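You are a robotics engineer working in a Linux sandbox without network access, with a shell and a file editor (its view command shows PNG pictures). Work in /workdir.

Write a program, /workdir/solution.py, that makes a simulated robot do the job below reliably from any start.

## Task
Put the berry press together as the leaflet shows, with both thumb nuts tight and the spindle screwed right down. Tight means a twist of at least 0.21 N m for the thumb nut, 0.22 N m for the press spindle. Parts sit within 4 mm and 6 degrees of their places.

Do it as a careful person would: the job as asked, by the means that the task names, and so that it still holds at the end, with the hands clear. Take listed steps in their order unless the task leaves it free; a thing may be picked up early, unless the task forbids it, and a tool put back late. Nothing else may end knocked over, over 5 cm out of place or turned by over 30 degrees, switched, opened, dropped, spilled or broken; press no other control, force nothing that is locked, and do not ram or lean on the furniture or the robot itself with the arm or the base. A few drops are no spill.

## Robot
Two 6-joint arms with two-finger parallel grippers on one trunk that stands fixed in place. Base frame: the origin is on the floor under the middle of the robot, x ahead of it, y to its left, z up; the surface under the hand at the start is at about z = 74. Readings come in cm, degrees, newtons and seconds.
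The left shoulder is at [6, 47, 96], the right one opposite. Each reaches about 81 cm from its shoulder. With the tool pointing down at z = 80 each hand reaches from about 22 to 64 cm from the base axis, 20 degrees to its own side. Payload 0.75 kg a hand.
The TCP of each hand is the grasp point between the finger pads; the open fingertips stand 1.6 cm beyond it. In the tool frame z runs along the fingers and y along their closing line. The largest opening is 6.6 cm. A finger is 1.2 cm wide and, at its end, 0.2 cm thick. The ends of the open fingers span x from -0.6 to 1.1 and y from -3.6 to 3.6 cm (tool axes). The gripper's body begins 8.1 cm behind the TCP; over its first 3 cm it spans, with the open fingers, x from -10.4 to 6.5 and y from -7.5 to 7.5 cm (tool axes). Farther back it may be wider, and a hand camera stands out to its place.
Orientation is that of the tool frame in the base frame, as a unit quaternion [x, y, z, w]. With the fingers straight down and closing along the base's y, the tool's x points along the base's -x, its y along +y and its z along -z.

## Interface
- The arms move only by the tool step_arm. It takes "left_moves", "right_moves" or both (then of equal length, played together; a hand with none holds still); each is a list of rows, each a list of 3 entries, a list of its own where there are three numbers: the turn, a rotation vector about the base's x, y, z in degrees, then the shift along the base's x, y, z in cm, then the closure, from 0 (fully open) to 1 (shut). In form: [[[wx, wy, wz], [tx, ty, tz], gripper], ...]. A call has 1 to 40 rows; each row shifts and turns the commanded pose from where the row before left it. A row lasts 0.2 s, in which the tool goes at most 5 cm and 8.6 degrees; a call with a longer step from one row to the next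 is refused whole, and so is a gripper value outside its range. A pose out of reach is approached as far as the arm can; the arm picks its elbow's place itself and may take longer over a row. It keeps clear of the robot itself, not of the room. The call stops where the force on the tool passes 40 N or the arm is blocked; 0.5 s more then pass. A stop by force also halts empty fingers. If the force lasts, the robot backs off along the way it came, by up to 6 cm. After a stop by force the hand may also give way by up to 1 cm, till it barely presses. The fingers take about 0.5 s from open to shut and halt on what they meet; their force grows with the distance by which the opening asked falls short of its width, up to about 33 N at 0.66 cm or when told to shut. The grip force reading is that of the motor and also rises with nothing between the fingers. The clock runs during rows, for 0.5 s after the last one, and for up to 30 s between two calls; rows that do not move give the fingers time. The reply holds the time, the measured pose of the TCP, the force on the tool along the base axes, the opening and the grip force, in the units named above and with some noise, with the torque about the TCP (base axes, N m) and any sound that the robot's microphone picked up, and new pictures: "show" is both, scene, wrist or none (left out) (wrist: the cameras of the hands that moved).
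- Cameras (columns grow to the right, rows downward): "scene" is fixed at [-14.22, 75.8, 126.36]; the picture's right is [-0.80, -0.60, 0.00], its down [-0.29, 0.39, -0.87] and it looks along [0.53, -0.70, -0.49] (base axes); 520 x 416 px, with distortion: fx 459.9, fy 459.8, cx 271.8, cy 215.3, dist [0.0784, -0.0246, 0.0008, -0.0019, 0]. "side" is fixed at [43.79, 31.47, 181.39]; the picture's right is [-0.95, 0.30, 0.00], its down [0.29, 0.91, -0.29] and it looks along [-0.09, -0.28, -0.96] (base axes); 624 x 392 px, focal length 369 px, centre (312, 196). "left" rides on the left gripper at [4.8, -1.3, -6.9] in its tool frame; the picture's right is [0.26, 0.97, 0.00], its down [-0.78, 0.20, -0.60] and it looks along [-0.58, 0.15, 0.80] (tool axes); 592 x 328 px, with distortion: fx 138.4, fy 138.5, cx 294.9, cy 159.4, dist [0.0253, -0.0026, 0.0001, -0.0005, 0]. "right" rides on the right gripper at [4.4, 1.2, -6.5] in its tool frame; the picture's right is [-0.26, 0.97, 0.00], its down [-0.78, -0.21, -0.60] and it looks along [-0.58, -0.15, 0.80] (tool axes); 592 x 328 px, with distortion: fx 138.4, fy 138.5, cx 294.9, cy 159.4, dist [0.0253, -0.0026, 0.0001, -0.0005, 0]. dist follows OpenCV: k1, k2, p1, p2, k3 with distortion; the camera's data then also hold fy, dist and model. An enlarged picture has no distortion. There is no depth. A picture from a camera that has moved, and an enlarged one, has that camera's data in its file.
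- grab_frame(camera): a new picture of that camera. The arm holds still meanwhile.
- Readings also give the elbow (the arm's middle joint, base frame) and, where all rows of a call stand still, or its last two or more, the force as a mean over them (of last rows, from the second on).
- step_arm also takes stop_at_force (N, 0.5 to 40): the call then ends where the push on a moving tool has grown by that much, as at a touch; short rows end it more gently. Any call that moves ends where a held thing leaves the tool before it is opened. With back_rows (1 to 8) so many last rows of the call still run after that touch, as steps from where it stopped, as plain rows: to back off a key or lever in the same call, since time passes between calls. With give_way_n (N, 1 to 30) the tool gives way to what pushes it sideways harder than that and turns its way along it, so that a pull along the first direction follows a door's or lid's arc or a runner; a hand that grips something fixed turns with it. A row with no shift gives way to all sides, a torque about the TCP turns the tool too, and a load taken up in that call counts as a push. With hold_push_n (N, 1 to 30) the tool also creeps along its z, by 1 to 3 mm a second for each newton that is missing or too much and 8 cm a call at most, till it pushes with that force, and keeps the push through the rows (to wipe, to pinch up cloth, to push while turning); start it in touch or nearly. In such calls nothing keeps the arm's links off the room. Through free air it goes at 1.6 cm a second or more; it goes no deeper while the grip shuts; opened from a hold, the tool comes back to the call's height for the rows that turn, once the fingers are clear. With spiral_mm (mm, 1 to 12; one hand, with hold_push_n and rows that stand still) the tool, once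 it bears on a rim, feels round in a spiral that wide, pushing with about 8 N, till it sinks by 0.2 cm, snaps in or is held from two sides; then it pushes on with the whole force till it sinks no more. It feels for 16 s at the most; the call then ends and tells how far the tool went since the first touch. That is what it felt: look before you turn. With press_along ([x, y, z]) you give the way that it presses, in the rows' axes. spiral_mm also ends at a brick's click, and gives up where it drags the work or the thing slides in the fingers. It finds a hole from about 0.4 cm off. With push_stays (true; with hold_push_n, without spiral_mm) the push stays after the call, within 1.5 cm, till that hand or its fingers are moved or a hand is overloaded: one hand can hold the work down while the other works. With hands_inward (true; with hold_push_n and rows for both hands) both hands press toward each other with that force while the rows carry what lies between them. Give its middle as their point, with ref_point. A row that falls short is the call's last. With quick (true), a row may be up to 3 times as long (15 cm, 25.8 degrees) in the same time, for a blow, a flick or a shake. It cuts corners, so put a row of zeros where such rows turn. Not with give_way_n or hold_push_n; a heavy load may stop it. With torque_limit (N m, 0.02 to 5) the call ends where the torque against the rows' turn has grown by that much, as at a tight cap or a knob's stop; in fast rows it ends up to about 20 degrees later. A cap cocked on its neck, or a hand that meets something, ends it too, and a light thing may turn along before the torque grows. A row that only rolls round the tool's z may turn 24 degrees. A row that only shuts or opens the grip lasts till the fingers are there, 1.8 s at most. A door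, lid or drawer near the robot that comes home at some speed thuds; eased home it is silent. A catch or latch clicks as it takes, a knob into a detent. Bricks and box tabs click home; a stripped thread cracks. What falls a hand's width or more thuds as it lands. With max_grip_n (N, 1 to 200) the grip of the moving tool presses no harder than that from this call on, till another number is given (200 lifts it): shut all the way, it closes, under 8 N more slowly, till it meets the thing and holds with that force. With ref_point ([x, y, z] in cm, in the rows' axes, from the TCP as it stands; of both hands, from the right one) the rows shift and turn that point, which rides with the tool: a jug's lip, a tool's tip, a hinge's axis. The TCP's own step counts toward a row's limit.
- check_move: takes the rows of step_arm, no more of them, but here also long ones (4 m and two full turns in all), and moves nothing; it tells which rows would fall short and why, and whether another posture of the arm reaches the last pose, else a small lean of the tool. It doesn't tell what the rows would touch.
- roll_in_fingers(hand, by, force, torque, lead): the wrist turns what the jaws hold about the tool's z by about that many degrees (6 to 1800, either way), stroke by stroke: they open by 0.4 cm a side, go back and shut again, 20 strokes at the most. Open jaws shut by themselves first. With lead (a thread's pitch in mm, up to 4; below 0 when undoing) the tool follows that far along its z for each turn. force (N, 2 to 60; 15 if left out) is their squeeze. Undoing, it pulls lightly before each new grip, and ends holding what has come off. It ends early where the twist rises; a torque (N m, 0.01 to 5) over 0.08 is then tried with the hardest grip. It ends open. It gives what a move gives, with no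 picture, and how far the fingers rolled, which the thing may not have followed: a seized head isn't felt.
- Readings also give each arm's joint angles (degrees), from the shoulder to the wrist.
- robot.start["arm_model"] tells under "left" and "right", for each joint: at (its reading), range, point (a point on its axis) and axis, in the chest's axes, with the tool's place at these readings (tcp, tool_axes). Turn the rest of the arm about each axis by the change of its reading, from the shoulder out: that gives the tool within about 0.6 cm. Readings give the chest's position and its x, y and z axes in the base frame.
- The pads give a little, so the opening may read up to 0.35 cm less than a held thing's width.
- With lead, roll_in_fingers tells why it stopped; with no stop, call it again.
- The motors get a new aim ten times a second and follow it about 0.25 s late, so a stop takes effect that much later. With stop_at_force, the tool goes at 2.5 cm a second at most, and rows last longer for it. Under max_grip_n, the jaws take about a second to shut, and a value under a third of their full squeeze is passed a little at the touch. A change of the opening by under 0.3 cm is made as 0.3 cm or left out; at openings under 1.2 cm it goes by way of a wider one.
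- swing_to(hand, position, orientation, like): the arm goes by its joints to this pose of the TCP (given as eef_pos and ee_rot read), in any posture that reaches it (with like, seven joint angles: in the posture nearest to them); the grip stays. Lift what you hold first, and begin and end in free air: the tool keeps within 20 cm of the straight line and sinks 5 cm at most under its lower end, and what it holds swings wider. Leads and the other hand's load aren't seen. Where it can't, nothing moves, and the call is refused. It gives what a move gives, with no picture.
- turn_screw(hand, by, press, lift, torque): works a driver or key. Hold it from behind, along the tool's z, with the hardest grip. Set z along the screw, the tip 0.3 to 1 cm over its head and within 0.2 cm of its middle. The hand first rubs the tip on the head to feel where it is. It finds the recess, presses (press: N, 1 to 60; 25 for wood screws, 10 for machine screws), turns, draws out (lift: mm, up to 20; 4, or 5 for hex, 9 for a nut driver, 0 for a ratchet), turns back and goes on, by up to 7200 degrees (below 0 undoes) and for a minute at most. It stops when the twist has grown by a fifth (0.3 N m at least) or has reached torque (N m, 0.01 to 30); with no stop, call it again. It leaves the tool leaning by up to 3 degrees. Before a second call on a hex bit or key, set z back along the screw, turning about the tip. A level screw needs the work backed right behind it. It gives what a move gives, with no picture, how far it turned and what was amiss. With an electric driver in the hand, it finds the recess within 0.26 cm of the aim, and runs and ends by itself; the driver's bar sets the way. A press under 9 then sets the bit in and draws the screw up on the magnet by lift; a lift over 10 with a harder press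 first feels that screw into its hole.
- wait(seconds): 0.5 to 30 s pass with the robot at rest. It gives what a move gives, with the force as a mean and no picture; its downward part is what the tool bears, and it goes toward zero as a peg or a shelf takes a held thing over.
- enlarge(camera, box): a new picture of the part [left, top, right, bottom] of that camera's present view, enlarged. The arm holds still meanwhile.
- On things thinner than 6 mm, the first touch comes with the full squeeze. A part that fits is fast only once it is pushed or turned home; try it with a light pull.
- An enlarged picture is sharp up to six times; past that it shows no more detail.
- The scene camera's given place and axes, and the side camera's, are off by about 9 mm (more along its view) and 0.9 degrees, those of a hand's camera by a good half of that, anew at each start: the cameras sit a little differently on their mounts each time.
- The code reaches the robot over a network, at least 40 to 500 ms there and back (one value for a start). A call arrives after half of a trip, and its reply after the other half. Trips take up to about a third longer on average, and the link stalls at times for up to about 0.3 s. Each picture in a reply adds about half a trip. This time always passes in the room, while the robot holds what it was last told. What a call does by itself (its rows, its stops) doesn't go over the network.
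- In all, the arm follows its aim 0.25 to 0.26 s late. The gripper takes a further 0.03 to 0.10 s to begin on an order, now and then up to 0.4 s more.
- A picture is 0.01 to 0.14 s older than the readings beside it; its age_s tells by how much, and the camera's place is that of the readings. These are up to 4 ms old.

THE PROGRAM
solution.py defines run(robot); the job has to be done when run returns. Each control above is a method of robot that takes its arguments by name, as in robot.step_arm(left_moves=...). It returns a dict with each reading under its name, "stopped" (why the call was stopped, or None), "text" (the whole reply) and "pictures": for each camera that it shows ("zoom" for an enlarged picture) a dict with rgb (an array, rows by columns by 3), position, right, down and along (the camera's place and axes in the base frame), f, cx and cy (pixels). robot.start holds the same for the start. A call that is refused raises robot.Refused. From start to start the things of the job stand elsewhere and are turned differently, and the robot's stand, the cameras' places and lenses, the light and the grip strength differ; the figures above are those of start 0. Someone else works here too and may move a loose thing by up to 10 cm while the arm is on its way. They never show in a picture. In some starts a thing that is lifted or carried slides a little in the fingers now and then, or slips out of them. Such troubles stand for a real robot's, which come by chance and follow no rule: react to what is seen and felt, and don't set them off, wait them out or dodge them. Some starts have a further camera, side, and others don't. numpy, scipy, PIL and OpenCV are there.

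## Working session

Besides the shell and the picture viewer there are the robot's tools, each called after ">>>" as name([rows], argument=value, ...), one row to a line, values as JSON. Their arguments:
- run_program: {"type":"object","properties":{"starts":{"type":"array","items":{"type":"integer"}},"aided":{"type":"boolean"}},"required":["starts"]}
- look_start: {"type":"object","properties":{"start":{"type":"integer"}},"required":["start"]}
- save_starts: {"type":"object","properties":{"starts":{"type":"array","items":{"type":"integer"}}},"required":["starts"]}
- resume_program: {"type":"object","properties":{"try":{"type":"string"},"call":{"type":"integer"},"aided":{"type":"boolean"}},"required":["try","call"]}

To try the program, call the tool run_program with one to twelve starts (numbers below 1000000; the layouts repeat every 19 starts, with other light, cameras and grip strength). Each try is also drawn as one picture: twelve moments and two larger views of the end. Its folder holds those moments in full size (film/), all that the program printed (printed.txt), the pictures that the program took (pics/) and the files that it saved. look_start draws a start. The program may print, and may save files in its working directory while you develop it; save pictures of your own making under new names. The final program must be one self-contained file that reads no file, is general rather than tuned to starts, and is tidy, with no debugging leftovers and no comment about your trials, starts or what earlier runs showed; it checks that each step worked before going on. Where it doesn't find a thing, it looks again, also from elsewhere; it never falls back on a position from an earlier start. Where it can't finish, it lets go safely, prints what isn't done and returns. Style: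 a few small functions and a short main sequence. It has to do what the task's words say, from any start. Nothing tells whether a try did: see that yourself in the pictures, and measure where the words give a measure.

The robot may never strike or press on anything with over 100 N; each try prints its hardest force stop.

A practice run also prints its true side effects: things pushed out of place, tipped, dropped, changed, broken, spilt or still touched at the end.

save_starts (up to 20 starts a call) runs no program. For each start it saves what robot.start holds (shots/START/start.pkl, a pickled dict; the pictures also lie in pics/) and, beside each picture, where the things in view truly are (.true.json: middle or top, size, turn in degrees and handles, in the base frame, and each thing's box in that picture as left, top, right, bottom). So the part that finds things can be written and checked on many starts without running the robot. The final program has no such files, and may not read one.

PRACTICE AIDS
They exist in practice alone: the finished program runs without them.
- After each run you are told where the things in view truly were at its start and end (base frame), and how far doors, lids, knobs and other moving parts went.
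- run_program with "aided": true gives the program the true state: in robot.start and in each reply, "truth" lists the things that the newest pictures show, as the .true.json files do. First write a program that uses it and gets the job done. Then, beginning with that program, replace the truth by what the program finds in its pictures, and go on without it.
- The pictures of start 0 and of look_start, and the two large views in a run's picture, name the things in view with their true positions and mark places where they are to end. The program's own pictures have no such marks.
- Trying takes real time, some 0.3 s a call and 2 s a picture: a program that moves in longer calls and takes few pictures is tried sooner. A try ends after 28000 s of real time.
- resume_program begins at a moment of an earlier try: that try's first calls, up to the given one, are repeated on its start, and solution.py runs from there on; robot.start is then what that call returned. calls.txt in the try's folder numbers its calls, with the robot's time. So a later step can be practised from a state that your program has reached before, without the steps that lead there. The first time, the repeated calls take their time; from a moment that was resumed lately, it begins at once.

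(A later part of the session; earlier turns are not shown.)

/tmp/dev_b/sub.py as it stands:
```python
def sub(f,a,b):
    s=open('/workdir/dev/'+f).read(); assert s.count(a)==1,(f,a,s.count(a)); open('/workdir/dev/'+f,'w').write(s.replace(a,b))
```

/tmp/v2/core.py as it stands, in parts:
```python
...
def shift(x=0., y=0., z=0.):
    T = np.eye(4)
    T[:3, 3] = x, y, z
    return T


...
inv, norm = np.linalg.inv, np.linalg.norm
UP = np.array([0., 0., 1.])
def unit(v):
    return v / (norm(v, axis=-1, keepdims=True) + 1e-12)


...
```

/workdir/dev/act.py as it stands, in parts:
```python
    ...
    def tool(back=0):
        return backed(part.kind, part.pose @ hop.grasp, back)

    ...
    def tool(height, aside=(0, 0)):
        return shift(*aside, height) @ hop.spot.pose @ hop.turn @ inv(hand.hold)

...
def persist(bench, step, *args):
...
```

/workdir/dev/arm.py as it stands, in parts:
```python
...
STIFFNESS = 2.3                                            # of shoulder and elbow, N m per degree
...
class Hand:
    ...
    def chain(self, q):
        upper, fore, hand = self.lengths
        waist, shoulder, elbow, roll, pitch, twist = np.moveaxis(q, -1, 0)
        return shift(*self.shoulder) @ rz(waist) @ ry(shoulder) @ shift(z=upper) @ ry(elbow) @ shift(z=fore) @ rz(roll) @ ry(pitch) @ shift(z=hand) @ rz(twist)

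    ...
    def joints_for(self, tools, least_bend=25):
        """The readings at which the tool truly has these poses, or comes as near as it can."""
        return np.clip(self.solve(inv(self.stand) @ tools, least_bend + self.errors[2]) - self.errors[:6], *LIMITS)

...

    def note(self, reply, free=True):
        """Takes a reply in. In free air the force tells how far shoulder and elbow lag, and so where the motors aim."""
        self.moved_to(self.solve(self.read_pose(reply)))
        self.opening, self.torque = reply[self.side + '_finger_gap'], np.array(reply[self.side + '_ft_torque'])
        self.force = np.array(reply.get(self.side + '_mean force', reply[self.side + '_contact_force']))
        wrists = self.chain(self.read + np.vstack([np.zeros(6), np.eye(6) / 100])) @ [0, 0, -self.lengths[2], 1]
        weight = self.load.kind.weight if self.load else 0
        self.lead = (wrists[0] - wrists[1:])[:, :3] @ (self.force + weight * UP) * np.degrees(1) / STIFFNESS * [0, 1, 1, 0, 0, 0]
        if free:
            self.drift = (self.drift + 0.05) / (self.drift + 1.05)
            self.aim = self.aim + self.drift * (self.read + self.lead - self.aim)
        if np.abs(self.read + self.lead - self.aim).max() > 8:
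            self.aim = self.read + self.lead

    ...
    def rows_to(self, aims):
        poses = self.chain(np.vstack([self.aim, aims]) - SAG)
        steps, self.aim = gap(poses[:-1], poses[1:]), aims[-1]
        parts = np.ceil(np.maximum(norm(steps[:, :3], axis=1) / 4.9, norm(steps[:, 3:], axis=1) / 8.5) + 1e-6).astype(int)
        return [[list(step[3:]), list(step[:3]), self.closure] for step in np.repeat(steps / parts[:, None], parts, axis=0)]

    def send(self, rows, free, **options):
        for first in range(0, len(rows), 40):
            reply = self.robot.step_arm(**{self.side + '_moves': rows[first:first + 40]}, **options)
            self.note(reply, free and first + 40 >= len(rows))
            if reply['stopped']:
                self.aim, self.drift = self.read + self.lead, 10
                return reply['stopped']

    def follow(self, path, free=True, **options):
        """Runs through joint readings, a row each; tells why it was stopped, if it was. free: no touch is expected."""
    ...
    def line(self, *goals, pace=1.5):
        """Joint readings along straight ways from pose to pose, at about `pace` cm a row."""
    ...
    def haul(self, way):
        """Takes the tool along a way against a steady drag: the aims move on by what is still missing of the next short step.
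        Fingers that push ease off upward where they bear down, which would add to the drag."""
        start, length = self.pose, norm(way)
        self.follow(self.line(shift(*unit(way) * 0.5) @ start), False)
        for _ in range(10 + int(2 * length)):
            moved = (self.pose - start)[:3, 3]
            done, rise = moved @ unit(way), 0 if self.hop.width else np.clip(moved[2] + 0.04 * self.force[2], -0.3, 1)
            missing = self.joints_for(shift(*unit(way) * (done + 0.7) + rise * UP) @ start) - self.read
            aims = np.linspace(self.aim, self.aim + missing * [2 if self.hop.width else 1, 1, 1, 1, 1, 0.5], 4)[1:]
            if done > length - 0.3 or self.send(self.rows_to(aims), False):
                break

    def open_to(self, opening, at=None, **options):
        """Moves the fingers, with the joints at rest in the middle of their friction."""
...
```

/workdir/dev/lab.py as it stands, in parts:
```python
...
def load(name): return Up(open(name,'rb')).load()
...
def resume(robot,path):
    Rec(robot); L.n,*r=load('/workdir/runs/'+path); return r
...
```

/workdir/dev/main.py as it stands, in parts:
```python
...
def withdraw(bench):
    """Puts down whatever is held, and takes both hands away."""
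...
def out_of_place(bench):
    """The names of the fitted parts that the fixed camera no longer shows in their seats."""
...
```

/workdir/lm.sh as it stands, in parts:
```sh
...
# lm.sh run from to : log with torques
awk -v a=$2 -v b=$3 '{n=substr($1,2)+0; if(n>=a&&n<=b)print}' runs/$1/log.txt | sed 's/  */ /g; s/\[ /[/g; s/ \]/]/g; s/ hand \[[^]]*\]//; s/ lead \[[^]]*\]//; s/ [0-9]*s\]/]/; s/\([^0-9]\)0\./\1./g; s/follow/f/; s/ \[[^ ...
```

```bash
cd /workdir && cat dev/lab.py dev/job.py dev/e8.py
```

```text
from main import *
import pickle,time,os,sys,functools,traceback
np.set_printoptions(precision=2,suppress=True,linewidth=220)
KINDS={k.name:k for k in [*SEATS,BASE]}; KIND={'oak stave':STAVE,'basket hoop':HOOP,'press ram':RAM,'hollow post':POST,'press beam':BEAM,'thumb nut':NUT,'press spindle':SPINDLE}
BASES={0:(45,7),7:(45,7),10:(45,7),1:(45,2),11:(45,2),2:(50,-8),3:(40,-8),15:(40,-8),4:(40,2),5:(40,2),8:(40,2),6:(55,-3),9:(45,-13),16:(45,-13),12:(45,-3),13:(45,-3),14:(55,2),17:(55,2),18:(45,-8)}
class L: n=0; t=0; truth=[]; robot=None; bench=None; k=0; f=None; start=0; last={}
def log(*a):
    if L.f is None: L.f=open('log.txt','a')
    print(f'[{L.n} {L.t:.0f}s]',*a,file=L.f,flush=True)
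class Rec:
    def __init__(s,robot):
        s.r=robot; s.start=robot.start; s.Refused=robot.Refused; L.robot=s; L.truth=robot.start.get('truth',[])
        L.start=int(os.getcwd().split('start')[-1])
    def __getattr__(s,n):
        f=getattr(s.r,n)
        def g(**k):
            r=f(**k); L.n+=1; L.t=r.get('t',L.t); L.truth=r.get('truth') or L.truth
            if 't' in r: L.last=r
            if r.get('stopped'): log('STOPPED',r['stopped'])
            for line in r.get('text','').split('\n'):
                if 'sound' in line.lower() or 'heard' in line.lower(): log('SOUND',line)
            return r
        return g
def true_of(part):
    T=L.truth['things'] if isinstance(L.truth,dict) else L.truth
    c=[(np.array(t['centre'])-[*BASES[L.start%19],75.2]-part.middle,t) for t in T if KIND.get(t['name']) is part.kind and 'centre' in t]
    if not c: return ''
    d,t=min(c,key=lambda x:norm(x[0])); return f"true-est {d} tilt {t['tilt']} yaw {t['yaw']}"
class Pk(pickle.Pickler):
    def persistent_id(s,o):
        if isinstance(o,Kind): return ('kind',o.name)
        if o is L.robot and o is not None: return ('robot',)
        if isinstance(o,type) and issubclass(o,Exception): return ('exc',o is Mishap)
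class Up(pickle.Unpickler):
    def persistent_load(s,p): return KINDS[p[1]] if p[0]=='kind' else (Mishap if p[1] or not L.robot else L.robot.Refused) if p[0]=='exc' else L.robot
    def find_class(s,m,n): return globals()[n] if n in globals() and not m.startswith(('numpy','scipy')) else super().find_class(m,n)
class Box: pass
def dump(o,name):
    mod=sys.modules.setdefault(Bench.__module__,Box())
    for c in (Bench,Eye,Hand,Part,View,Spot,Hop,Edges): setattr(mod,c.__name__,c)
    with open(name,'wb') as f: Pk(f).dump(o)
def load(name): return Up(open(name,'rb')).load()
def checkpoint(bench,*more): dump((L.n,bench,*more),f'ck{L.n}.pkl'); log('CHECKPOINT')
def draw(bench,view,wanted=None,s=1):
    sc=bench.scene(view); e=view.outline(sc,wanted if wanted is not None else range(1,len(GROUND)+len(bench.parts)+2),4)
    im=cv2.resize(np.clip(view.rgb,0,255).astype(np.uint8),None,fx=s,fy=s,interpolation=cv2.INTER_CUBIC)
    if len(e.point):
        _,miss,w=view.match(e,4)
        for p,m,ww in zip((view.project(e.point)+.5)*s-.5,miss,w):
            cv2.circle(im,(int(round(p[0])),int(round(p[1]))),1 if s>1 or view.f[0]>200 else 0,(0,255,0) if abs(m)<max(1.2,view.f[0]/250) and ww>.3 else (255,0,0),-1)
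    return im
def wrap(owner,name,after=None,before=None):
    f=globals()[name] if owner is None else getattr(owner,name)
    @functools.wraps(f)
    def g(*a,**k):
        pre=before(*a,**k) if before else None
        r=f(*a,**k)
        if after: after(r,pre,*a,**k)
        return r
    if owner is None: globals()[name]=g
    else: setattr(owner,name,g)
SEEN=[]
def snap(bench,tag=''):
    os.makedirs('ov',exist_ok=True)
    if SEEN:
        im=np.hstack([cv2.resize(x,(x.shape[1]*328//x.shape[0],328),interpolation=cv2.INTER_AREA) for x in (draw(bench,v) for v in SEEN[-3:])]); cv2.putText(im,f'{L.n} {tag}',(5,322),0,.5,(255,255,0),1)
        cv2.imwrite(f'ov/{L.n:04d}.jpg',im[...,::-1])
    SEEN.clear()
def slim(v):
    import copy
    w=copy.copy(v); w.maps={}; w.rgb=np.clip(v.rgb+.5,0,255).astype(np.uint8); return w
def keep(bench,views,*more):
    os.makedirs('st',exist_ok=True)
    for h in (*bench.hands,bench.eye): h.lens.rgb=None; h.lens.valid=None
    dump((bench,[slim(v) for v in views],*more),f'st/{L.n:04d}.pkl'); pickle.dump(L.truth,open(f'st/{L.n:04d}.truth','wb'))
def restore(name):
    b,views,*more=load(name)
    for v in views: v.rgb=v.rgb.astype(np.float32)
    return (b,views,*more)
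def instrument():
    for c in Hand,Eye: wrap(c,'picture',lambda r,pre,*a,**k:([v.maps.clear() for v in SEEN[:-2]],SEEN.append(r)))
    wrap(Bench,'set_eye',lambda r,pre,b:(log(f'eye q{r:.2f}',gap(pre,b.eye.pose),gap(shift(),b.base.pose)),keep(b,SEEN[-3:]),snap(b)),lambda b:b.eye.pose)
    def looked(r,pre,b,hand,part=None,*a,**k):
        if not part: r=0
        log(f'look {hand.side[0]} b{b.bearing:.2f} q{r:.2f} hand',gap(pre[0],hand.pose),*([part.kind.name,gap(pre[1],part.pose),'at',part.middle,f'lean {lean(part.pose):.1f}',true_of(part)] if part else []),'base',gap(shift(),b.base.pose)[[0,1,5]])
        keep(b,SEEN[-3:],b.parts.index(part) if part else None); snap(b,f'q{r:.2f}')
    wrap(Bench,'look',looked,lambda b,hand,part=None,*a,**k:(hand.pose,part.pose if part else None))
    def ident(r,pre,b,views,kind):
        view=views[0]
        if r[1] is None or len(views)<2: return
        log(f'identify {kind.name} q{r[0]:.2f}',r[1].middle,f'lean {lean(r[1].pose):.0f}',true_of(r[1])); keep(b,views,kind)
        b.parts.append(r[1]); os.makedirs('ov',exist_ok=True); cv2.imwrite(f'ov/{L.n:04d}i.jpg',np.hstack([cv2.resize(x,(x.shape[1]*328//x.shape[0],328)) for x in (draw(b,v,[b.index(r[1])]) for v in views)])[...,::-1]); b.parts.pop()
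    wrap(Bench,'identify',ident)
    wrap(Bench,'pin',lambda r,pre,b,t,v,w,wi,en:log(f'pin {t.side if t in b.hands else t.kind.name} q{r:.2f}',gap(pre,t.pose)) if wi and (r<.35 or norm(gap(pre,t.pose)[:3])>1) else 0,lambda b,t,*a:t.pose)
    def fol(r,pre,h,path,*a,**k):
        log(f'  follow {len(path)} miss',gap(h.tool_at(path[-1]),h.pose),'F',h.force.round(1),'M',h.torque,'lead',h.lead[1:3],*(['foot',h.load.pose[:3,3]] if h.load else []))
    wrap(Hand,'follow',fol)
    wrap(Hand,'haul',lambda r,pre,h,way:log('HAUL',way,gap(pre,h.pose),'F',h.force.round(1),h.opening),lambda h,*a:h.pose)
    wrap(Hand,'send',lambda r,pre,h,rows,*a,**k:log('   send',h.pose[:3,3],'F',h.force.round(1),h.opening) if len(rows)==3 else 0)
    wrap(Hand,'open_to',lambda r,pre,h,o,*a,**k:log(f'  open {o:.2f} -> {h.opening} F{L.last[h.side+"_grasp_force"]}',gap(pre,h.pose)),lambda h,*a,**k:h.pose)
    def planned(r,pre,b,parts,goals,*a,**k):
        log('PLAN',parts[0].kind.name,*((r.part.middle,r.hand.side,r.width,f'tilt {180-lean(r.part.pose@r.grasp):.0f}>{180-lean((r.spot.pose@r.turn)@r.grasp):.0f} to',(r.spot.pose@r.turn)[:3,3],r.hand.joints_for((r.spot.pose@r.turn)@r.grasp).round()) if r else ['NONE']))
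    wrap(None,'plan',planned)
    wrap(None,'plan_stroke',lambda r,pre,b,p:log('STROKE',p.kind.name,p.pose[:3,3],r[1],*([r[0].hand.side,f'tilt {180-lean(r[0].grasp):.0f}'] if r[0] else [])))
    wrap(None,'turn_once',lambda r,pre,b,p,m:log('TURNED',r))
    wrap(None,'forget',lambda r,pre,b,p:log('FORGET',p.kind.name,p.middle,true_of(p)))
    init=Mishap.__init__
    Mishap.__init__=lambda s,*a:(init(s,*a),log('MISHAP',*a))[0]
def resume(robot,path):
    Rec(robot); L.n,*r=load('/workdir/runs/'+path); return r
def guarded(f):
    @functools.wraps(f)
    def g(robot):
        instrument()
        try: f(robot)
        except SystemExit: pass
        except Exception: t=traceback.format_exc(); log(t); print('CRASH',t[-350:])
    return g
def job(bench,fresh=True):
    begun=any(p.seat for p in bench.parts); moved=norm(bench.base.pose[:2,3])>1
    for name,step,*a in steps(bench):
        if not fresh:
            if step is make_room and (begun or moved) or name.startswith('drawing') and begun: continue
            if step is fill and any(p.seat is a[1] for p in bench.parts): continue
            if step is tighten and a[0] is NUT and sum(p.kind is NUT and bool(p.seat) for p in bench.parts)==2 and all(p.pose[2,3]<15.15 for p in bench.parts if p.kind is NUT): continue
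        if step is fill and a[0].name==UNTIL: return 'until'
        if not persist(bench,step,*a): return name
UNTIL=None
@guarded
def run(robot):
    bench=Bench(Rec(robot)); get_bearings(bench)
    print('left:',job(bench))
    withdraw(bench); print(out_of_place(bench))
    import resource; log('RSS',resource.getrusage(0).ru_maxrss//1024)
```

```bash
cd /workdir && awk -F'[][ ]' '$2>=1223' runs/039_start93/log.txt | grep -E "PLAN|DONE|FAILED|MISHAP|HAUL|STOPPED|send|look" | cut -c1-190 | head -120
```

```text
[1223 2007s] DONE tighten spindle mishaps 0 cpu 314 rss 343
[1223 2007s] PLAN base [-15.02   4.86   8.21] left 0.0 tilt 26>26 to [-8.91  3.1   0.01] [-53.  45.  92.  35.  25.  43.]
[1228 2016s] look l b0.51 q0.69 hand [ 0.14  0.1  -0.06 -0.06 -0.11  0.22] base [-0.01  0.01 -0.02 -0.    0.02  0.  ] at [-15.03   4.87   8.19] lean 0.0  base [-13.64   4.76  -4.33]
[1229 2020s]    send [-23.42  11.88  10.1 ] F [-3.7  5.4  2.4] 0.84
[1230 2021s]    send [-23.49  12.14   9.92] F [ 3.8 -7.5 -2. ] 0.84
[1233 2026s]    send [-20.1    9.57   2.99] F [-4.2  6.8  2.9] 0.0
[1234 2027s]    send [-20.13   9.37   2.75] F [-11.8  13.9   4.3] 0.0
[1235 2028s]    send [-20.21   9.22   2.45] F [-19.3  18.5   8. ] 0.0
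[1236 2029s]    send [-20.14   9.16   2.41] F [-22.9  20.8  10.3] 0.0
[1237 2031s]    send [-18.88   8.82   2.83] F [-13.   12.3   1.6] 0.0
[1238 2032s]    send [-18.81   8.79   2.8 ] F [-25.2  27.3  10.6] 0.0
[1239 2033s] STOPPED stopped in row 2 (left hand): the force on the tool passed its limit at 40 N (the readings are from after the stop); the commanded pose is now the measured one
[1239 2033s]    send [-18.85   8.63   2.67] F [ 3.2 -3.5 -1.2] 0.0
[1239 2033s] HAUL [ 3.9  -3.13 -0.  ] [ 1.86 -1.37 -0.11 -0.1   0.46  1.53] F [ 3.2 -3.5 -1.2] 0.0
[1244 2037s] look l b0.38 q0.75 hand [ 0.09  0.07 -0.01 -0.23  0.12 -0.13] base [-0.38  0.44 -0.   -0.   -0.01 -3.37] at [-13.54   4.01   8.19] lean 0.0  base [-12.16   3.82  -7.7 ]
[1244 2037s] PLAN base [-13.54   4.01   8.19] left 0.0 tilt 38>38 to [-7.39  2.32 -0.01] [ -59.   50.   86.   59.   40. -109.]
[1248 2047s] look l b0.47 q0.71 hand [ 0.06  0.09  0.01  0.03 -0.03 -0.09] base [-0.02  0.05  0.01 -0.01  0.02  0.03] at [-13.56   4.07   8.2 ] lean 0.0  base [-12.18   3.88  -7.66]
[1249 2050s]    send [-19.1    9.27  10.8 ] F [-3.   6.8  1.6] 0.79
[1252 2056s]    send [-18.63   8.93   2.79] F [-3.9  7.3  3.2] 0.0
[1253 2057s]    send [-18.5    8.9    2.48] F [-11.2  15.1   5.5] 0.0
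[1254 2058s]    send [-18.46   8.91   2.42] F [-17.7  20.9   7.8] 0.0
[1255 2059s]    send [-18.27   8.79   2.24] F [-19.5  21.6   8.2] 0.0
[1256 2060s] STOPPED stopped in row 3 (left hand): the force on the tool passed its limit at 40 N (the readings are from after the stop); the commanded pose is now the measured one
[1256 2060s]    send [-18.07   8.58   2.26] F [ 3.8 -4.6 -1.9] 0.0
[1256 2060s] HAUL [ 3.78 -3.27 -0.  ] [ 0.96 -0.69 -0.43  0.29  0.4   0.7 ] F [ 3.8 -4.6 -1.9] 0.0
[1261 2065s] look l b0.45 q0.69 hand [-0.05 -0.02 -0.03 -0.06 -0.01  0.03] base [-0.53  0.26 -0.   -0.01  0.01  0.74] at [-13.13   3.62   8.2 ] lean 0.0  base [-11.75   3.45  -6.92]
[1261 2065s] PLAN base [-13.13   3.62   8.2 ] left 0.0 tilt 26>26 to [-6.95  2.04  0.  ] [-51.  47.  88.  28.  26.  54.]
[1265 2076s] look l b0.52 q0.70 hand [ 0.06 -0.08 -0.06 -0.25  0.06  0.07] base [ 0.04 -0.11 -0.03 -0.01 -0.07 -0.05] at [-13.1    3.51   8.17] lean 0.1  base [-11.71   3.34  -6.97]
[1266 2079s]    send [-21.27  11.3    9.81] F [-3.4  4.2 -0.1] 0.79
[1269 2084s]    send [-18.     8.66   2.81] F [-4.9  6.1  3. ] 0.0
[1270 2086s]    send [-17.91   8.36   2.57] F [-12.   12.8   4.5] 0.0
[1271 2087s]    send [-18.     8.23   2.29] F [-16.4  15.9   8.9] 0.0
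[1272 2088s]    send [-17.98   8.18   2.22] F [-23.6  23.2  10.5] 0.0
[1273 2089s]    send [-16.81   7.77   2.58] F [-13.6  15.1   0.9] 0.0
[1274 2090s]    send [-16.77   7.69   2.56] F [-25.8  27.7  10.4] 0.0
[1275 2091s] STOPPED stopped in row 2 (left hand): the force on the tool passed its limit at 40 N (the readings are from after the stop); the commanded pose is now the measured one
[1275 2091s]    send [-16.81   7.7    2.52] F [-0.3  0.6  1.3] 0.0
[1275 2091s] HAUL [ 3.75 -3.3  -0.  ] [ 1.73 -1.26 -0.12  0.32  0.52  1.52] F [-0.3  0.6  1.3] 0.0
[1280 2096s] look l b0.21 q0.71 hand [ 0.03  0.11  0.05 -0.25  0.02  0.12] base [-0.69  0.63 -0.   -0.    0.01 -3.12] at [-12.05   2.96   8.18] lean 0.1  base [-10.67   2.71 -10.09]
[1280 2096s] PLAN base [-12.05   2.96   8.18] left 0.0 tilt 38>38 to [-5.82  1.48 -0.02] [-57.  52.  84.  60.  38.  74.]
[1284 2103s] look l b0.60 q0.73 hand [ 0.06  0.14  0.05 -0.08  0.26  0.19] base [-0.03  0.07  0.01  0.04  0.07  0.15] at [-12.07   3.02   8.19] lean 0.0  base [-10.7    2.78  -9.94]
[1285 2106s]    send [-17.89   8.69  10.29] F [ 0.7 -1.7  3.9] 0.79
[1288 2112s]    send [-17.42   8.23   2.43] F [-3.8  6.8  3.4] 0.0
[1289 2113s]    send [-17.24   8.12   2.21] F [-8.1 12.4  4.7] 0.0
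[1290 2114s]    send [-17.14   8.15   2.03] F [-14.6  17.    7.7] 0.0
[1291 2115s]    send [-17.02   8.18   1.9 ] F [-22.5  26.9  10.4] 0.0
[1292 2116s] STOPPED stopped in row 3 (left hand): the force on the tool passed its limit at 40 N (the readings are from after the stop); the commanded pose is now the measured one
[1292 2116s]    send [-17.01   8.22   1.89] F [-1.2  1.6  1.9] 0.0
[1292 2116s] HAUL [ 3.64 -3.42 -0.  ] [ 0.91 -0.45 -0.38  0.4   0.61  1.82] F [-1.2  1.6  1.9] 0.0
[1297 2121s] look l b0.62 q0.70 hand [ 0.08  0.03  0.1  -0.16  0.1  -0.06] base [-0.89  0.44  0.   -0.01 -0.02  0.02] at [-12.06   3.01   8.19] lean 0.0  base [-10.69   2.77  -9.92]
[1297 2121s] MISHAP the base does not move
[1297 2121s] PLAN base [-12.06   3.01   8.19] left 0.0 tilt 38>38 to [-5.85  1.51 -0.01] [-57.  52.  84.  60.  38.  74.]
[1301 2126s] look l b0.64 q0.72 hand [ 0.07  0.01  0.05 -0.09  0.1   0.01] base [ 0.    0.01 -0.    0.02 -0.01  0.03] at [-12.06   3.01   8.19] lean 0.0  base [-10.68   2.77  -9.9 ]
[1302 2130s]    send [-17.96   8.61  10.14] F [-0.3  0.1  3.3] 0.79
[1305 2135s]    send [-17.38   8.13   2.47] F [-4.6  7.2  3.5] 0.0
[1306 2136s]    send [-17.26   8.12   2.26] F [-11.3  14.9   4.4] 0.0
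[1307 2137s]    send [-17.06   8.19   1.92] F [-17.   21.5   8.7] 0.0
[1308 2138s]    send [-16.86   8.07   1.87] F [-19.8  23.    8.5] 0.0
[1309 2139s] STOPPED stopped in row 3 (left hand): the force on the tool passed its limit at 40 N (the readings are from after the stop); the commanded pose is now the measured one
[1309 2139s]    send [-16.74   7.99   1.93] F [ 1.4 -0.3  1.5] 0.0
[1309 2139s] HAUL [ 3.65 -3.41 -0.  ] [ 1.   -0.44 -0.49  0.15  0.45  1.49] F [ 1.4 -0.3  1.5] 0.0
[1314 2144s] look l b0.67 q0.73 hand [ 0.05 -0.01  0.06 -0.17  0.11  0.  ] base [-0.73  0.13  0.   -0.02 -0.   -0.09] at [-11.79   2.71   8.19] lean 0.0  base [-10.41   2.46  -9.99]
[1314 2144s] PLAN base [-11.79   2.71   8.19] left 0.0 tilt 26>26 to [-5.55  1.31 -0.01] [-51.  50.  82.  30.  31.  16.]
[1318 2153s] look l b0.57 q0.73 hand [ 0.03  0.01 -0.01  0.03  0.05  0.1 ] base [ 0.02  0.01  0.01 -0.01 -0.07  0.09] at [-11.77   2.71   8.2 ] lean 0.1  base [-10.39   2.47  -9.89]
[1319 2156s]    send [-20.34   8.18   9.93] F [-3.6  5.6 -0.2] 0.79
[1322 2161s]    send [-16.42   7.89   2.83] F [-7.1  9.2  3.3] 0.0
[1323 2162s]    send [-16.42   7.78   2.41] F [-14.3  17.4   6.6] 0.0
[1324 2164s]    send [-16.43   7.73   2.32] F [-20.6  20.8  10.7] 0.0
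[1325 2165s]    send [-16.42   7.7    2.29] F [-25.8  24.5  10.4] 0.0
[1326 2166s] STOPPED stopped in row 3 (left hand): the force on the tool passed its limit at 40 N (the readings are from after the stop); the commanded pose is now the measured one
[1326 2166s]    send [-16.17   7.53   2.32] F [-0.3  0.3 -0.3] 0.0
[1326 2166s] HAUL [ 3.59 -3.48 -0.  ] [ 0.57 -0.7  -0.42  0.65  0.41  0.04] F [-0.3  0.3 -0.3] 0.0
[1331 2170s] look l b0.50 q0.72 hand [ 0.01  0.11  0.01 -0.22 -0.09 -0.08] base [-0.25  0.43 -0.    0.02  0.01 -0.17] at [-11.45   2.44   8.2 ] lean 0.1  base [-10.07   2.2  -10.07]
[1331 2170s] PLAN base [-11.45   2.44   8.2 ] left 0.0 tilt 33>33 to [-5.19  1.13 -0.  ] [-55.  53.  79.  48.  39. -43.]
[1335 2177s] look l b0.53 q0.73 hand [-0.02  0.04  0.01 -0.15 -0.09 -0.  ] base [ 0.01 -0.04 -0.    0.01 -0.   -0.02] at [-11.45   2.41   8.19] lean 0.1  base [-10.07   2.16 -10.09]
[1339 2186s]    send [-16.16   7.43   2.69] F [-6.4 10.   3.4] 0.0
[1340 2188s]    send [-16.17   7.37   2.24] F [-13.6  17.3   3.8] 0.0
[1341 2189s]    send [-16.12   7.36   2.  ] F [-18.9  22.5   3.9] 0.0
[1342 2190s]    send [-15.04   7.21   2.3 ] F [-11.3  14.4  -1. ] 0.0
[1343 2191s] STOPPED stopped in row 3 (left hand): the force on the tool passed its limit at 40 N (the readings are from after the stop); the commanded pose is now the measured one
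[1343 2191s]    send [-15.06   7.18   2.35] F [-1.   1.7  2.1] 0.0
[1343 2191s] HAUL [ 3.64 -3.43 -0.  ] [ 1.43 -0.57 -0.4   0.68  0.51  1.59] F [-1.   1.7  2.1] 0.0
[1348 2196s] look l b0.51 q0.70 hand [-0.04  0.12 -0.03 -0.14 -0.1   0.04] base [-0.74 -0.04 -0.   -0.01  0.01 -1.13] at [-10.75   1.83   8.2 ] lean 0.1  base [ -9.37   1.56 -11.22]
[1348 2196s] PLAN base [-10.75   1.83   8.2 ] left 0.0 tilt 38>38 to [-4.44  0.74 -0.  ] [ -55.   53.   80.   57.   38. -100.]
[1352 2204s] look l b0.52 q0.72 hand [ 0.05  0.07  0.01  0.01 -0.12 -0.15] base [-0.01  0.02  0.   -0.   -0.01  0.13] at [-10.76   1.85   8.2 ] lean 0.1  base [ -9.38   1.58 -11.09]
[1353 2208s]    send [-15.84   7.6   10.72] F [-4.6  6.6  2.6] 0.79
[1356 2213s]    send [-15.38   7.16   2.87] F [-4.7  7.   3.2] 0.0
[1357 2214s]    send [-15.18   7.1    2.6 ] F [-11.7  15.1   4.4] 0.0
[1358 2215s]    send [-15.13   7.09   2.51] F [-18.2  23.5  11.6] 0.0
[1359 2217s] STOPPED stopped in row 3 (left hand): the force on the tool passed its limit at 47 N (the readings are from after the stop); the commanded pose is now the measured one
[1359 2217s]    send [-15.07   7.32   2.53] F [-1.4  2.2  1.8] 0.0
[1359 2217s] HAUL [ 3.58 -3.49 -0.  ] [ 0.73 -0.3  -0.22  0.44  0.4   2.45] F [-1.4  2.2  1.8] 0.0
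[1364 2221s] look l b0.50 q0.73 hand [-0.03 -0.   -0.05 -0.05 -0.03  0.16] base [-0.55  0.07 -0.   -0.02  0.   -0.1 ] at [-10.57   1.63   8.2 ] lean 0.1  base [ -9.19   1.35 -11.19]
[1364 2221s] PLAN base [-10.57   1.63   8.2 ] left 0.0 tilt 38>38 to [-4.24  0.63 -0.  ] [-57.  57.  75.  54.  46.  32.]
[1368 2231s] look l b0.59 q0.70 hand [-0.04  0.13 -0.04 -0.3   0.09  0.02] base [-0.01  0.03  0.    0.03  0.04  0.16] at [-10.57   1.65   8.2 ] lean 0.1  base [ -9.2    1.38 -11.03]
[1369 2234s]    send [-18.49   9.33   9.58] F [-2.6  5.4  1.2] 0.79
[1372 2239s]    send [-15.82   6.44   2.43] F [-4.4  7.6  3.5] 0.0
[1373 2240s]    send [-15.5    6.2    2.34] F [-8.4 11.5  4.4] 0.0
[1374 2242s]    send [-15.52   6.14   2.17] F [-16.7  18.4   8.2] 0.0
[1375 2243s] STOPPED stopped in row 3 (left hand): the force on the tool passed its limit at 40 N (the readings are from after the stop); the commanded pose is now the measured one
[1375 2243s]    send [-15.53   6.15   2.13] F [-2.1  2.8  2.6] 0.0
[1375 2243s] HAUL [ 3.6  -3.47 -0.  ] [ 0.59 -0.72 -0.27  0.44  0.67  1.32] F [-2.1  2.8  2.6] 0.0
[1380 2248s] look l b0.53 q0.70 hand [ 0.02  0.03  0.06 -0.22 -0.01  0.1 ] base [-0.59  0.72 -0.   -0.01 -0.01 -0.09] at [-10.57   1.65   8.2 ] lean 0.1  base [ -9.2    1.38 -11.11]
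[1380 2248s] MISHAP the base does not move
[1380 2248s] PLAN base [-10.57   1.65   8.2 ] left 0.0 tilt 33>33 to [-4.26  0.64  0.  ] [-54.  54.  76.  46.  39. -39.]
[1384 2256s] look l b0.57 q0.70 hand [-0.02 -0.04  0.02 -0.15 -0.03 -0.07] base [ 0.03 -0.06 -0.01 -0.04 -0.1   0.05] at [-10.55   1.6    8.19] lean 0.2  base [ -9.17   1.32 -11.07]
[1388 2264s]    send [-15.21   6.92   2.81] F [-4.8  7.3  3. ] 0.0
[1389 2266s]    send [-14.74   7.06   2.49] F [-8.4 13.5  3.5] 0.0
[1390 2267s]    send [-14.53   7.08   2.51] F [-17.1  22.9  12.4] 0.0
[1391 2268s] STOPPED stopped in row 3 (left hand): the force on the tool passed its limit at 44 N (the readings are from after the stop); the commanded pose is now the measured one
[1391 2268s]    send [-14.35   7.25   2.75] F [-1.5  2.2  2.3] 0.0
[1391 2268s] HAUL [ 3.57 -3.5  -0.  ] [ 1.29 -0.05  0.07  1.25  0.49  1.92] F [-1.5  2.2  2.3] 0.0
[1396 2272s] look l b0.54 q0.72 hand [-0.01  0.08 -0.05 -0.07 -0.09 -0.02] base [-1.28  0.04 -0.    0.01  0.02 -0.06] at [-10.54   1.59   8.19] lean 0.2  base [ -9.16   1.32 -11.13]
[1396 2272s] MISHAP the base does not move
[1396 2272s] PLAN base [-10.54   1.59   8.19] left 0.0 tilt 33>33 to [-4.21  0.6  -0.01] [-54.  54.  76.  47.  39. -39.]
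[1400 2278s] look l b0.57 q0.74 hand [-0.01  0.07 -0.01 -0.21 -0.09 -0.02] base [ 0.01  0.   -0.01  0.05  0.04  0.23] at [-10.53   1.58   8.19] lean 0.1  base [ -9.15   1.32 -10.91]
[1402 2283s]    send [-18.11   4.48  10.05] F [-3.5  5.6  0.9] 0.79
[1405 2288s]    send [-15.25   6.77   2.81] F [-4.8  8.1  2.9] 0.0
[1406 2289s]    send [-15.12   6.68   2.44] F [-10.6  15.    3.2] 0.0
[1407 2291s]    send [-14.89   6.87   2.17] F [-15.5  18.7   6.2] 0.0
```

```bash
cd /workdir && for s in 76 77 78 80 82 86 87 89 91; do echo == $s; tac runs/039_start$s/log.txt | sed '/DONE tighten spindle/q' | tac | grep -E "PLAN|DONE|FAILED|MISHAP|HAUL|STOPPED" | cut -c1-150; done
```

```text
== 76
[1206 2305s] DONE tighten spindle mishaps 0 cpu 305 rss 352
[1206 2305s] DONE slide_base  mishaps 0 cpu 305 rss 352
== 77
[1204 2037s] DONE tighten spindle mishaps 0 cpu 317 rss 349
[1204 2037s] PLAN base [-8.32  3.07  8.21] left 0.0 tilt 37>37 to [-2.37  1.07  0.01] [ -64.   47.   94.   64.   38. -106.]
[1216 2058s] STOPPED stopped in row 3 (left hand): the force on the tool passed its limit at 40 N (the readings are from after the stop); the commande
[1216 2058s] HAUL [ 3.47 -3.6  -0.  ] [ 0.19 -0.43 -0.33  0.17  0.98  1.26] F [-1.   1.9  1.9] 0.0
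[1221 2062s] MISHAP the base does not move
[1221 2062s] PLAN base [-8.29  3.06  8.2 ] left 0.0 tilt 37>37 to [-2.35  1.06  0.  ] [ -64.   47.   93.   65.   38. -107.]
[1236 2088s] STOPPED stopped in row 3 (left hand): the force on the tool passed its limit at 40 N (the readings are from after the stop); the commande
[1236 2088s] HAUL [ 3.47 -3.6  -0.  ] [ 3.07 -2.45  0.97 -0.81  0.31  3.47] F [-2.8  2.2  3.3] 0.0
[1241 2092s] PLAN base [-6.67  1.99  8.2 ] left 0.0 tilt 26>26 to [-0.61  0.22 -0.  ] [ -52.   45.   93.   25.   20. -107.]
[1253 2115s] STOPPED stopped in row 3 (left hand): the force on the tool passed its limit at 40 N (the readings are from after the stop); the commande
[1253 2115s] HAUL [ 3.16 -3.88 -0.  ] [ 0.73 -0.77 -0.6   1.42  0.69  0.42] F [ 0.5 -2.2  0.2] 0.0
[1258 2120s] PLAN base [-6.38  1.59  8.21] left 0.0 tilt 26>26 to [-0.22  0.07  0.01] [-52.  45.  92.  25.  20.  73.]
[1270 2146s] STOPPED stopped in row 3 (left hand): the force on the tool passed its limit at 40 N (the readings are from after the stop); the commande
[1270 2146s] HAUL [ 3.13 -3.9  -0.  ] [ 0.9  -0.91 -0.48  0.48  0.96  0.99] F [ 4.2 -4.7 -3. ] 0.0
[1275 2150s] PLAN base [-5.87  1.17  8.19] left 0.0 tilt 29>29 to [-0.    0.   -0.01] [-56.  46.  91.  43.  25.  55.]
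[1288 2172s] STOPPED stopped in row 3 (left hand): the force on the tool passed its limit at 40 N (the readings are from after the stop); the commande
[1288 2172s] HAUL [ 2.84 -3.65 -0.  ] [ 1.11 -1.38 -0.2   0.23 -0.06 -0.09] F [ 2.4 -4.2 -1.4] 0.0
[1293 2177s] DONE slide_base  mishaps 1 cpu 348 rss 349
== 78
[1375 2815s] DONE tighten spindle mishaps 0 cpu 395 rss 346
[1375 2815s] PLAN base [-6.96 -2.91  8.23] right 0.0 tilt 30>30 to [-1.14 -0.59  0.02] [ 54.  47.  89. -43.  38. -79.]
[1390 2843s] STOPPED stopped in row 3 (right hand): the force on the tool passed its limit at 40 N (the readings are from after the stop); the command
[1390 2843s] HAUL [ 4.12  2.83 -0.  ] [ 3.24  0.27  0.62 -0.15  0.21 -4.32] F [0.8 3.2 3.1] 0.0
[1395 2848s] PLAN base [-5.41 -2.47  8.21] right 0.0 tilt 37>37 to [-0. -0.  0.] [ 54.  48.  92. -61.  35. -67.]
[1410 2878s] STOPPED stopped in row 3 (right hand): the force on the tool passed its limit at 40 N (the readings are from after the stop); the command
[1410 2878s] HAUL [ 3.88  3.15 -0.  ] [ 2.43  2.    0.74  0.59 -0.23 -2.2 ] F [0.2 3.3 2.3] 0.0
[1415 2884s] DONE slide_base  mishaps 0 cpu 407 rss 346
== 80
[1048 1906s] DONE tighten spindle mishaps 0 cpu 275 rss 361
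[1048 1906s] DONE slide_base  mishaps 0 cpu 275 rss 361
== 82
[1515 2944s] DONE tighten spindle mishaps 0 cpu 422 rss 391
[1515 2944s] PLAN base [-10.88  -8.74   8.2 ] right 0.0 tilt 37>37 to [-5.79 -5.25 -0.  ] [ 57.  48.  93. -63.  35. -70.]
[1527 2968s] STOPPED stopped in row 3 (right hand): the force on the tool passed its limit at 40 N (the readings are from after the stop); the command
[1527 2968s] HAUL [ 3.92  3.1  -0.  ] [ 0.65  0.24  0.11  0.13  0.57 -2.62] F [ 0.1  0.6 -1. ] 0.0
[1532 2973s] MISHAP the base does not move
[1532 2973s] PLAN base [-10.86  -8.77   8.17] right 0.0 tilt 37>37 to [-5.78 -5.27 -0.03] [ 57.  48.  93. -64.  35. -70.]
[1547 3001s] STOPPED stopped in row 2 (right hand): the force on the tool passed its limit at 40 N (the readings are from after the stop); the command
[1547 3001s] HAUL [ 3.92  3.11 -0.  ] [ 1.74  1.34  0.05  0.85 -0.15 -1.17] F [2.6 2.3 1. ] 0.0
[1552 3006s] PLAN base [-9.79 -7.71  8.17] right 0.0 tilt 29>29 to [-4.69 -4.26 -0.03] [ 52.  47.  90. -45.  28. -40.]
[1566 3035s] STOPPED stopped in row 3 (right hand): the force on the tool passed its limit at 40 N (the readings are from after the stop); the command
[1566 3035s] HAUL [ 3.97  3.04 -0.  ] [ 2.15  1.46  0.16 -0.25 -0.27 -0.36] F [ 3.9  4.6 -2.9] 0.0
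[1571 3040s] PLAN base [-8.41 -6.69  8.19] right 0.0 tilt 38>38 to [-3.37 -3.16 -0.01] [ 56.  52.  84. -58.  38. -77.]
[1585 3068s] STOPPED stopped in row 3 (right hand): the force on the tool passed its limit at 40 N (the readings are from after the stop); the command
[1585 3068s] HAUL [ 3.97  3.04 -0.  ] [ 2.3   1.13  0.01  0.51  0.14 -2.6 ] F [ 4.2  4.9 -1.9] 0.0
[1590 3074s] PLAN base [-6.97 -6.09  8.18] right 0.0 tilt 33>33 to [-2.15 -2.27 -0.02] [ 53.  53.  79. -48.  36.  38.]
[1606 3109s] HAUL [ 3.77  3.28 -0.  ] [ 3.73  3.07  1.26  2.27 -1.27 -0.52] F [-11.4 -12.5   2.4] 0.0
[1611 3114s] PLAN base [-4.25 -4.38  8.18] right 0.0 tilt 38>38 to [-0.02 -0.02 -0.02] [ 53.  56.  75. -56.  34. -89.]
[1627 3151s] STOPPED stopped in row 3 (right hand): the force on the tool passed its limit at 40 N (the readings are from after the stop); the command
[1627 3151s] HAUL [ 3.59  3.48 -0.  ] [ 2.83  2.64  0.44  1.41  0.15 -2.6 ] F [ 4.2  4.6 -1.7] 0.0
[1632 3156s] DONE slide_base  mishaps 1 cpu 455 rss 391
== 86
[1350 2714s] DONE tighten spindle mishaps 0 cpu 407 rss 387
[1350 2714s] DONE slide_base  mishaps 0 cpu 407 rss 387
== 87
[1053 1950s] DONE tighten spindle mishaps 0 cpu 290 rss 283
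[1053 1950s] PLAN base [-6.91  3.15  8.21] left 0.0 tilt 38>38 to [-1.19  0.68  0.01] [ -61.   48.   91.   62.   39. -111.]
[1067 1972s] STOPPED stopped in row 3 (left hand): the force on the tool passed its limit at 40 N (the readings are from after the stop); the commande
[1067 1972s] HAUL [ 3.42 -3.65 -0.  ] [ 0.58 -0.72 -0.37  0.78  0.46  0.61] F [ 0.4 -0.4  0.3] 0.0
[1072 1977s] MISHAP the base does not move
[1072 1977s] PLAN base [-6.77  2.99  8.2 ] left 0.0 tilt 45>45 to [-1.01  0.57 -0.  ] [ -64.   50.   93.   77.   42. -126.]
[1086 2002s] STOPPED stopped in row 3 (left hand): the force on the tool passed its limit at 40 N (the readings are from after the stop); the commande
[1086 2002s] HAUL [ 3.44 -3.63 -0.  ] [ 2.25 -1.78 -0.06 -0.81  0.19  2.58] F [ 0.4 -2.  -0.5] 0.0
[1091 2006s] DONE slide_base  mishaps 1 cpu 302 rss 283
== 89
[1107 2029s] DONE tighten spindle mishaps 0 cpu 318 rss 284
[1107 2029s] PLAN base [-7.85 -2.25  8.23] right 0.0 tilt 37>37 to [-1.76 -0.62  0.02] [ 61.  47.  94. -62.  37. 112.]
[1125 2056s] STOPPED stopped in row 3 (right hand): the force on the tool passed its limit at 40 N (the readings are from after the stop); the command
[1125 2056s] HAUL [ 3.43  3.63 -0.  ] [ 3.    3.06  1.04  0.87  0.5  -2.84] F [-3.2 -2.5  5. ] 0.0
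[1130 2061s] PLAN base [-6.14 -0.81  8.2 ] right 0.0 tilt 37>37 to [-0.   -0.   -0.01] [ 58.  47.  92. -63.  34. 107.]
[1143 2083s] STOPPED stopped in row 3 (right hand): the force on the tool passed its limit at 40 N (the readings are from after the stop); the command
[1143 2083s] HAUL [ 2.98  3.58 -0.  ] [ 0.84  1.01 -0.42 -0.63  0.42 -0.21] F [ 2.4  4.  -2.6] 0.0
[1148 2088s] DONE slide_base  mishaps 0 cpu 330 rss 284
== 91
[1440 2348s] DONE tighten spindle mishaps 0 cpu 400 rss 317
[1440 2348s] DONE slide_base  mishaps 0 cpu 400 rss 317
```

```bash
cd /workdir && diff -rq dev dev_bak_039 | grep -v pyc; cat dev/sub.py; cd dev && python - <<'E'
from sub import sub
sub('arm.py','''        wrists = self.chain(self.read + np.vstack([np.zeros(6), np.eye(6) / 100])) @ [0, 0, -self.lengths[2], 1]
        weight = self.load.kind.weight if self.load else 0
        self.lead = (wrists[0] - wrists[1:])[:, :3] @ (self.force + weight * UP) * np.degrees(1) / STIFFNESS * [0, 1, 1, 0, 0, 0]
''','''        self.lead = self.lag(self.force + UP * (self.load.kind.weight if self.load else 0))
''')
sub('arm.py','''    def note(self, reply, free=True):
''','''    def lag(self, force):
        """How far shoulder and elbow stay behind their aims under this force on the tool."""
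        wrists = self.chain(self.read + np.vstack([np.zeros(6), np.eye(6) / 100])) @ [0, 0, -self.lengths[2], 1]
        return (wrists[0] - wrists[1:])[:, :3] @ force * np.degrees(1) / STIFFNESS * [0, 1, 1, 0, 0, 0]

    def note(self, reply, free=True):
''')
sub('arm.py','''        """Takes the tool along a way against a steady drag: the aims move on by what is still missing of the next short step.
        Fingers that push ease off upward where they bear down, which would add to the drag."""
        start, length = self.pose, norm(way)
        self.follow(self.line(shift(*unit(way) * 0.5) @ start), False)
        for _ in range(10 + int(2 * length)):
            moved = (self.pose - start)[:3, 3]
            done, rise = moved @ unit(way), 0 if self.hop.width else np.clip(moved[2] + 0.04 * self.force[2], -0.3, 1)
            missing = self.joints_for(shift(*unit(way) * (done + 0.7) + rise * UP) @ start) - self.read
            aims = np.linspace(self.aim, self.aim + missing * [2 if self.hop.width else 1, 1, 1, 1, 1, 0.5], 4)[1:]
            if done > length - 0.3 or self.send(self.rows_to(aims), False):
                break
''','''        """Takes the tool along a way against a steady drag: the aims move on by what is still missing of the next short step.
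        Fingers that push do so with a measured force, and don't bear down, which would add to the drag."""
        start, length, ahead = self.pose, norm(way), unit(way)
        self.follow(self.line(shift(*ahead * 0.5) @ start), False)
        for _ in range(10 + int(3 * length)):
            moved = (self.pose - start)[:3, 3]
            missing = (self.joints_for(shift(*ahead * (moved @ ahead + 0.7)) @ start) - self.read) * [2 if self.hop.width else 1, 1, 1, 1, 1, 0.5]
            if not self.hop.width:
                wanted = ahead * max(self.force @ ahead - 7, -34) + UP * (6 * moved[2] - 2)
                missing[1:3] = self.lag(wanted - self.force)[1:3]
            if moved @ ahead > length - 0.3 or self.send(self.rows_to(np.linspace(self.aim, self.aim + missing, 4)[1:]), False):
                break
''')
E
cat > /workdir/dev/er2.py <<'P'
CK={93:1223,82:1515,77:1204,78:1375,87:1053,89:1107}
@guarded
def run(robot):
    s=int(os.getcwd().split('start')[-1])
    bench,*_=resume(robot,f'039_start{s}/ck{CK[s]}.pkl')
    print(persist(bench,slide_base,np.zeros(2),4.2))
    withdraw(bench); print(out_of_place(bench))
P
cd /workdir; ./build.sh core.py world.py arm.py plan.py see.py act.py main.py lab.py job.py er2.py && python solution.py && echo ok; ls runs/039_start93/ck*
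```

```text
def sub(f,a,b):
    s=open('/workdir/dev/'+f).read(); assert s.count(a)==1,(f,a,s.count(a)); open('/workdir/dev/'+f,'w').write(s.replace(a,b))
ok
runs/039_start93/ck1053.pkl
runs/039_start93/ck1088.pkl
runs/039_start93/ck1223.pkl
runs/039_start93/ck148.pkl
runs/039_start93/ck1572.pkl
runs/039_start93/ck186.pkl
runs/039_start93/ck219.pkl
runs/039_start93/ck254.pkl
runs/039_start93/ck289.pkl
runs/039_start93/ck323.pkl
runs/039_start93/ck355.pkl
runs/039_start93/ck388.pkl
runs/039_start93/ck420.pkl
runs/039_start93/ck452.pkl
runs/039_start93/ck486.pkl
runs/039_start93/ck537.pkl
runs/039_start93/ck580.pkl
runs/039_start93/ck618.pkl
runs/039_start93/ck655.pkl
runs/039_start93/ck686.pkl
runs/039_start93/ck84.pkl
runs/039_start93/ck909.pkl
runs/039_start93/ck938.pkl
```

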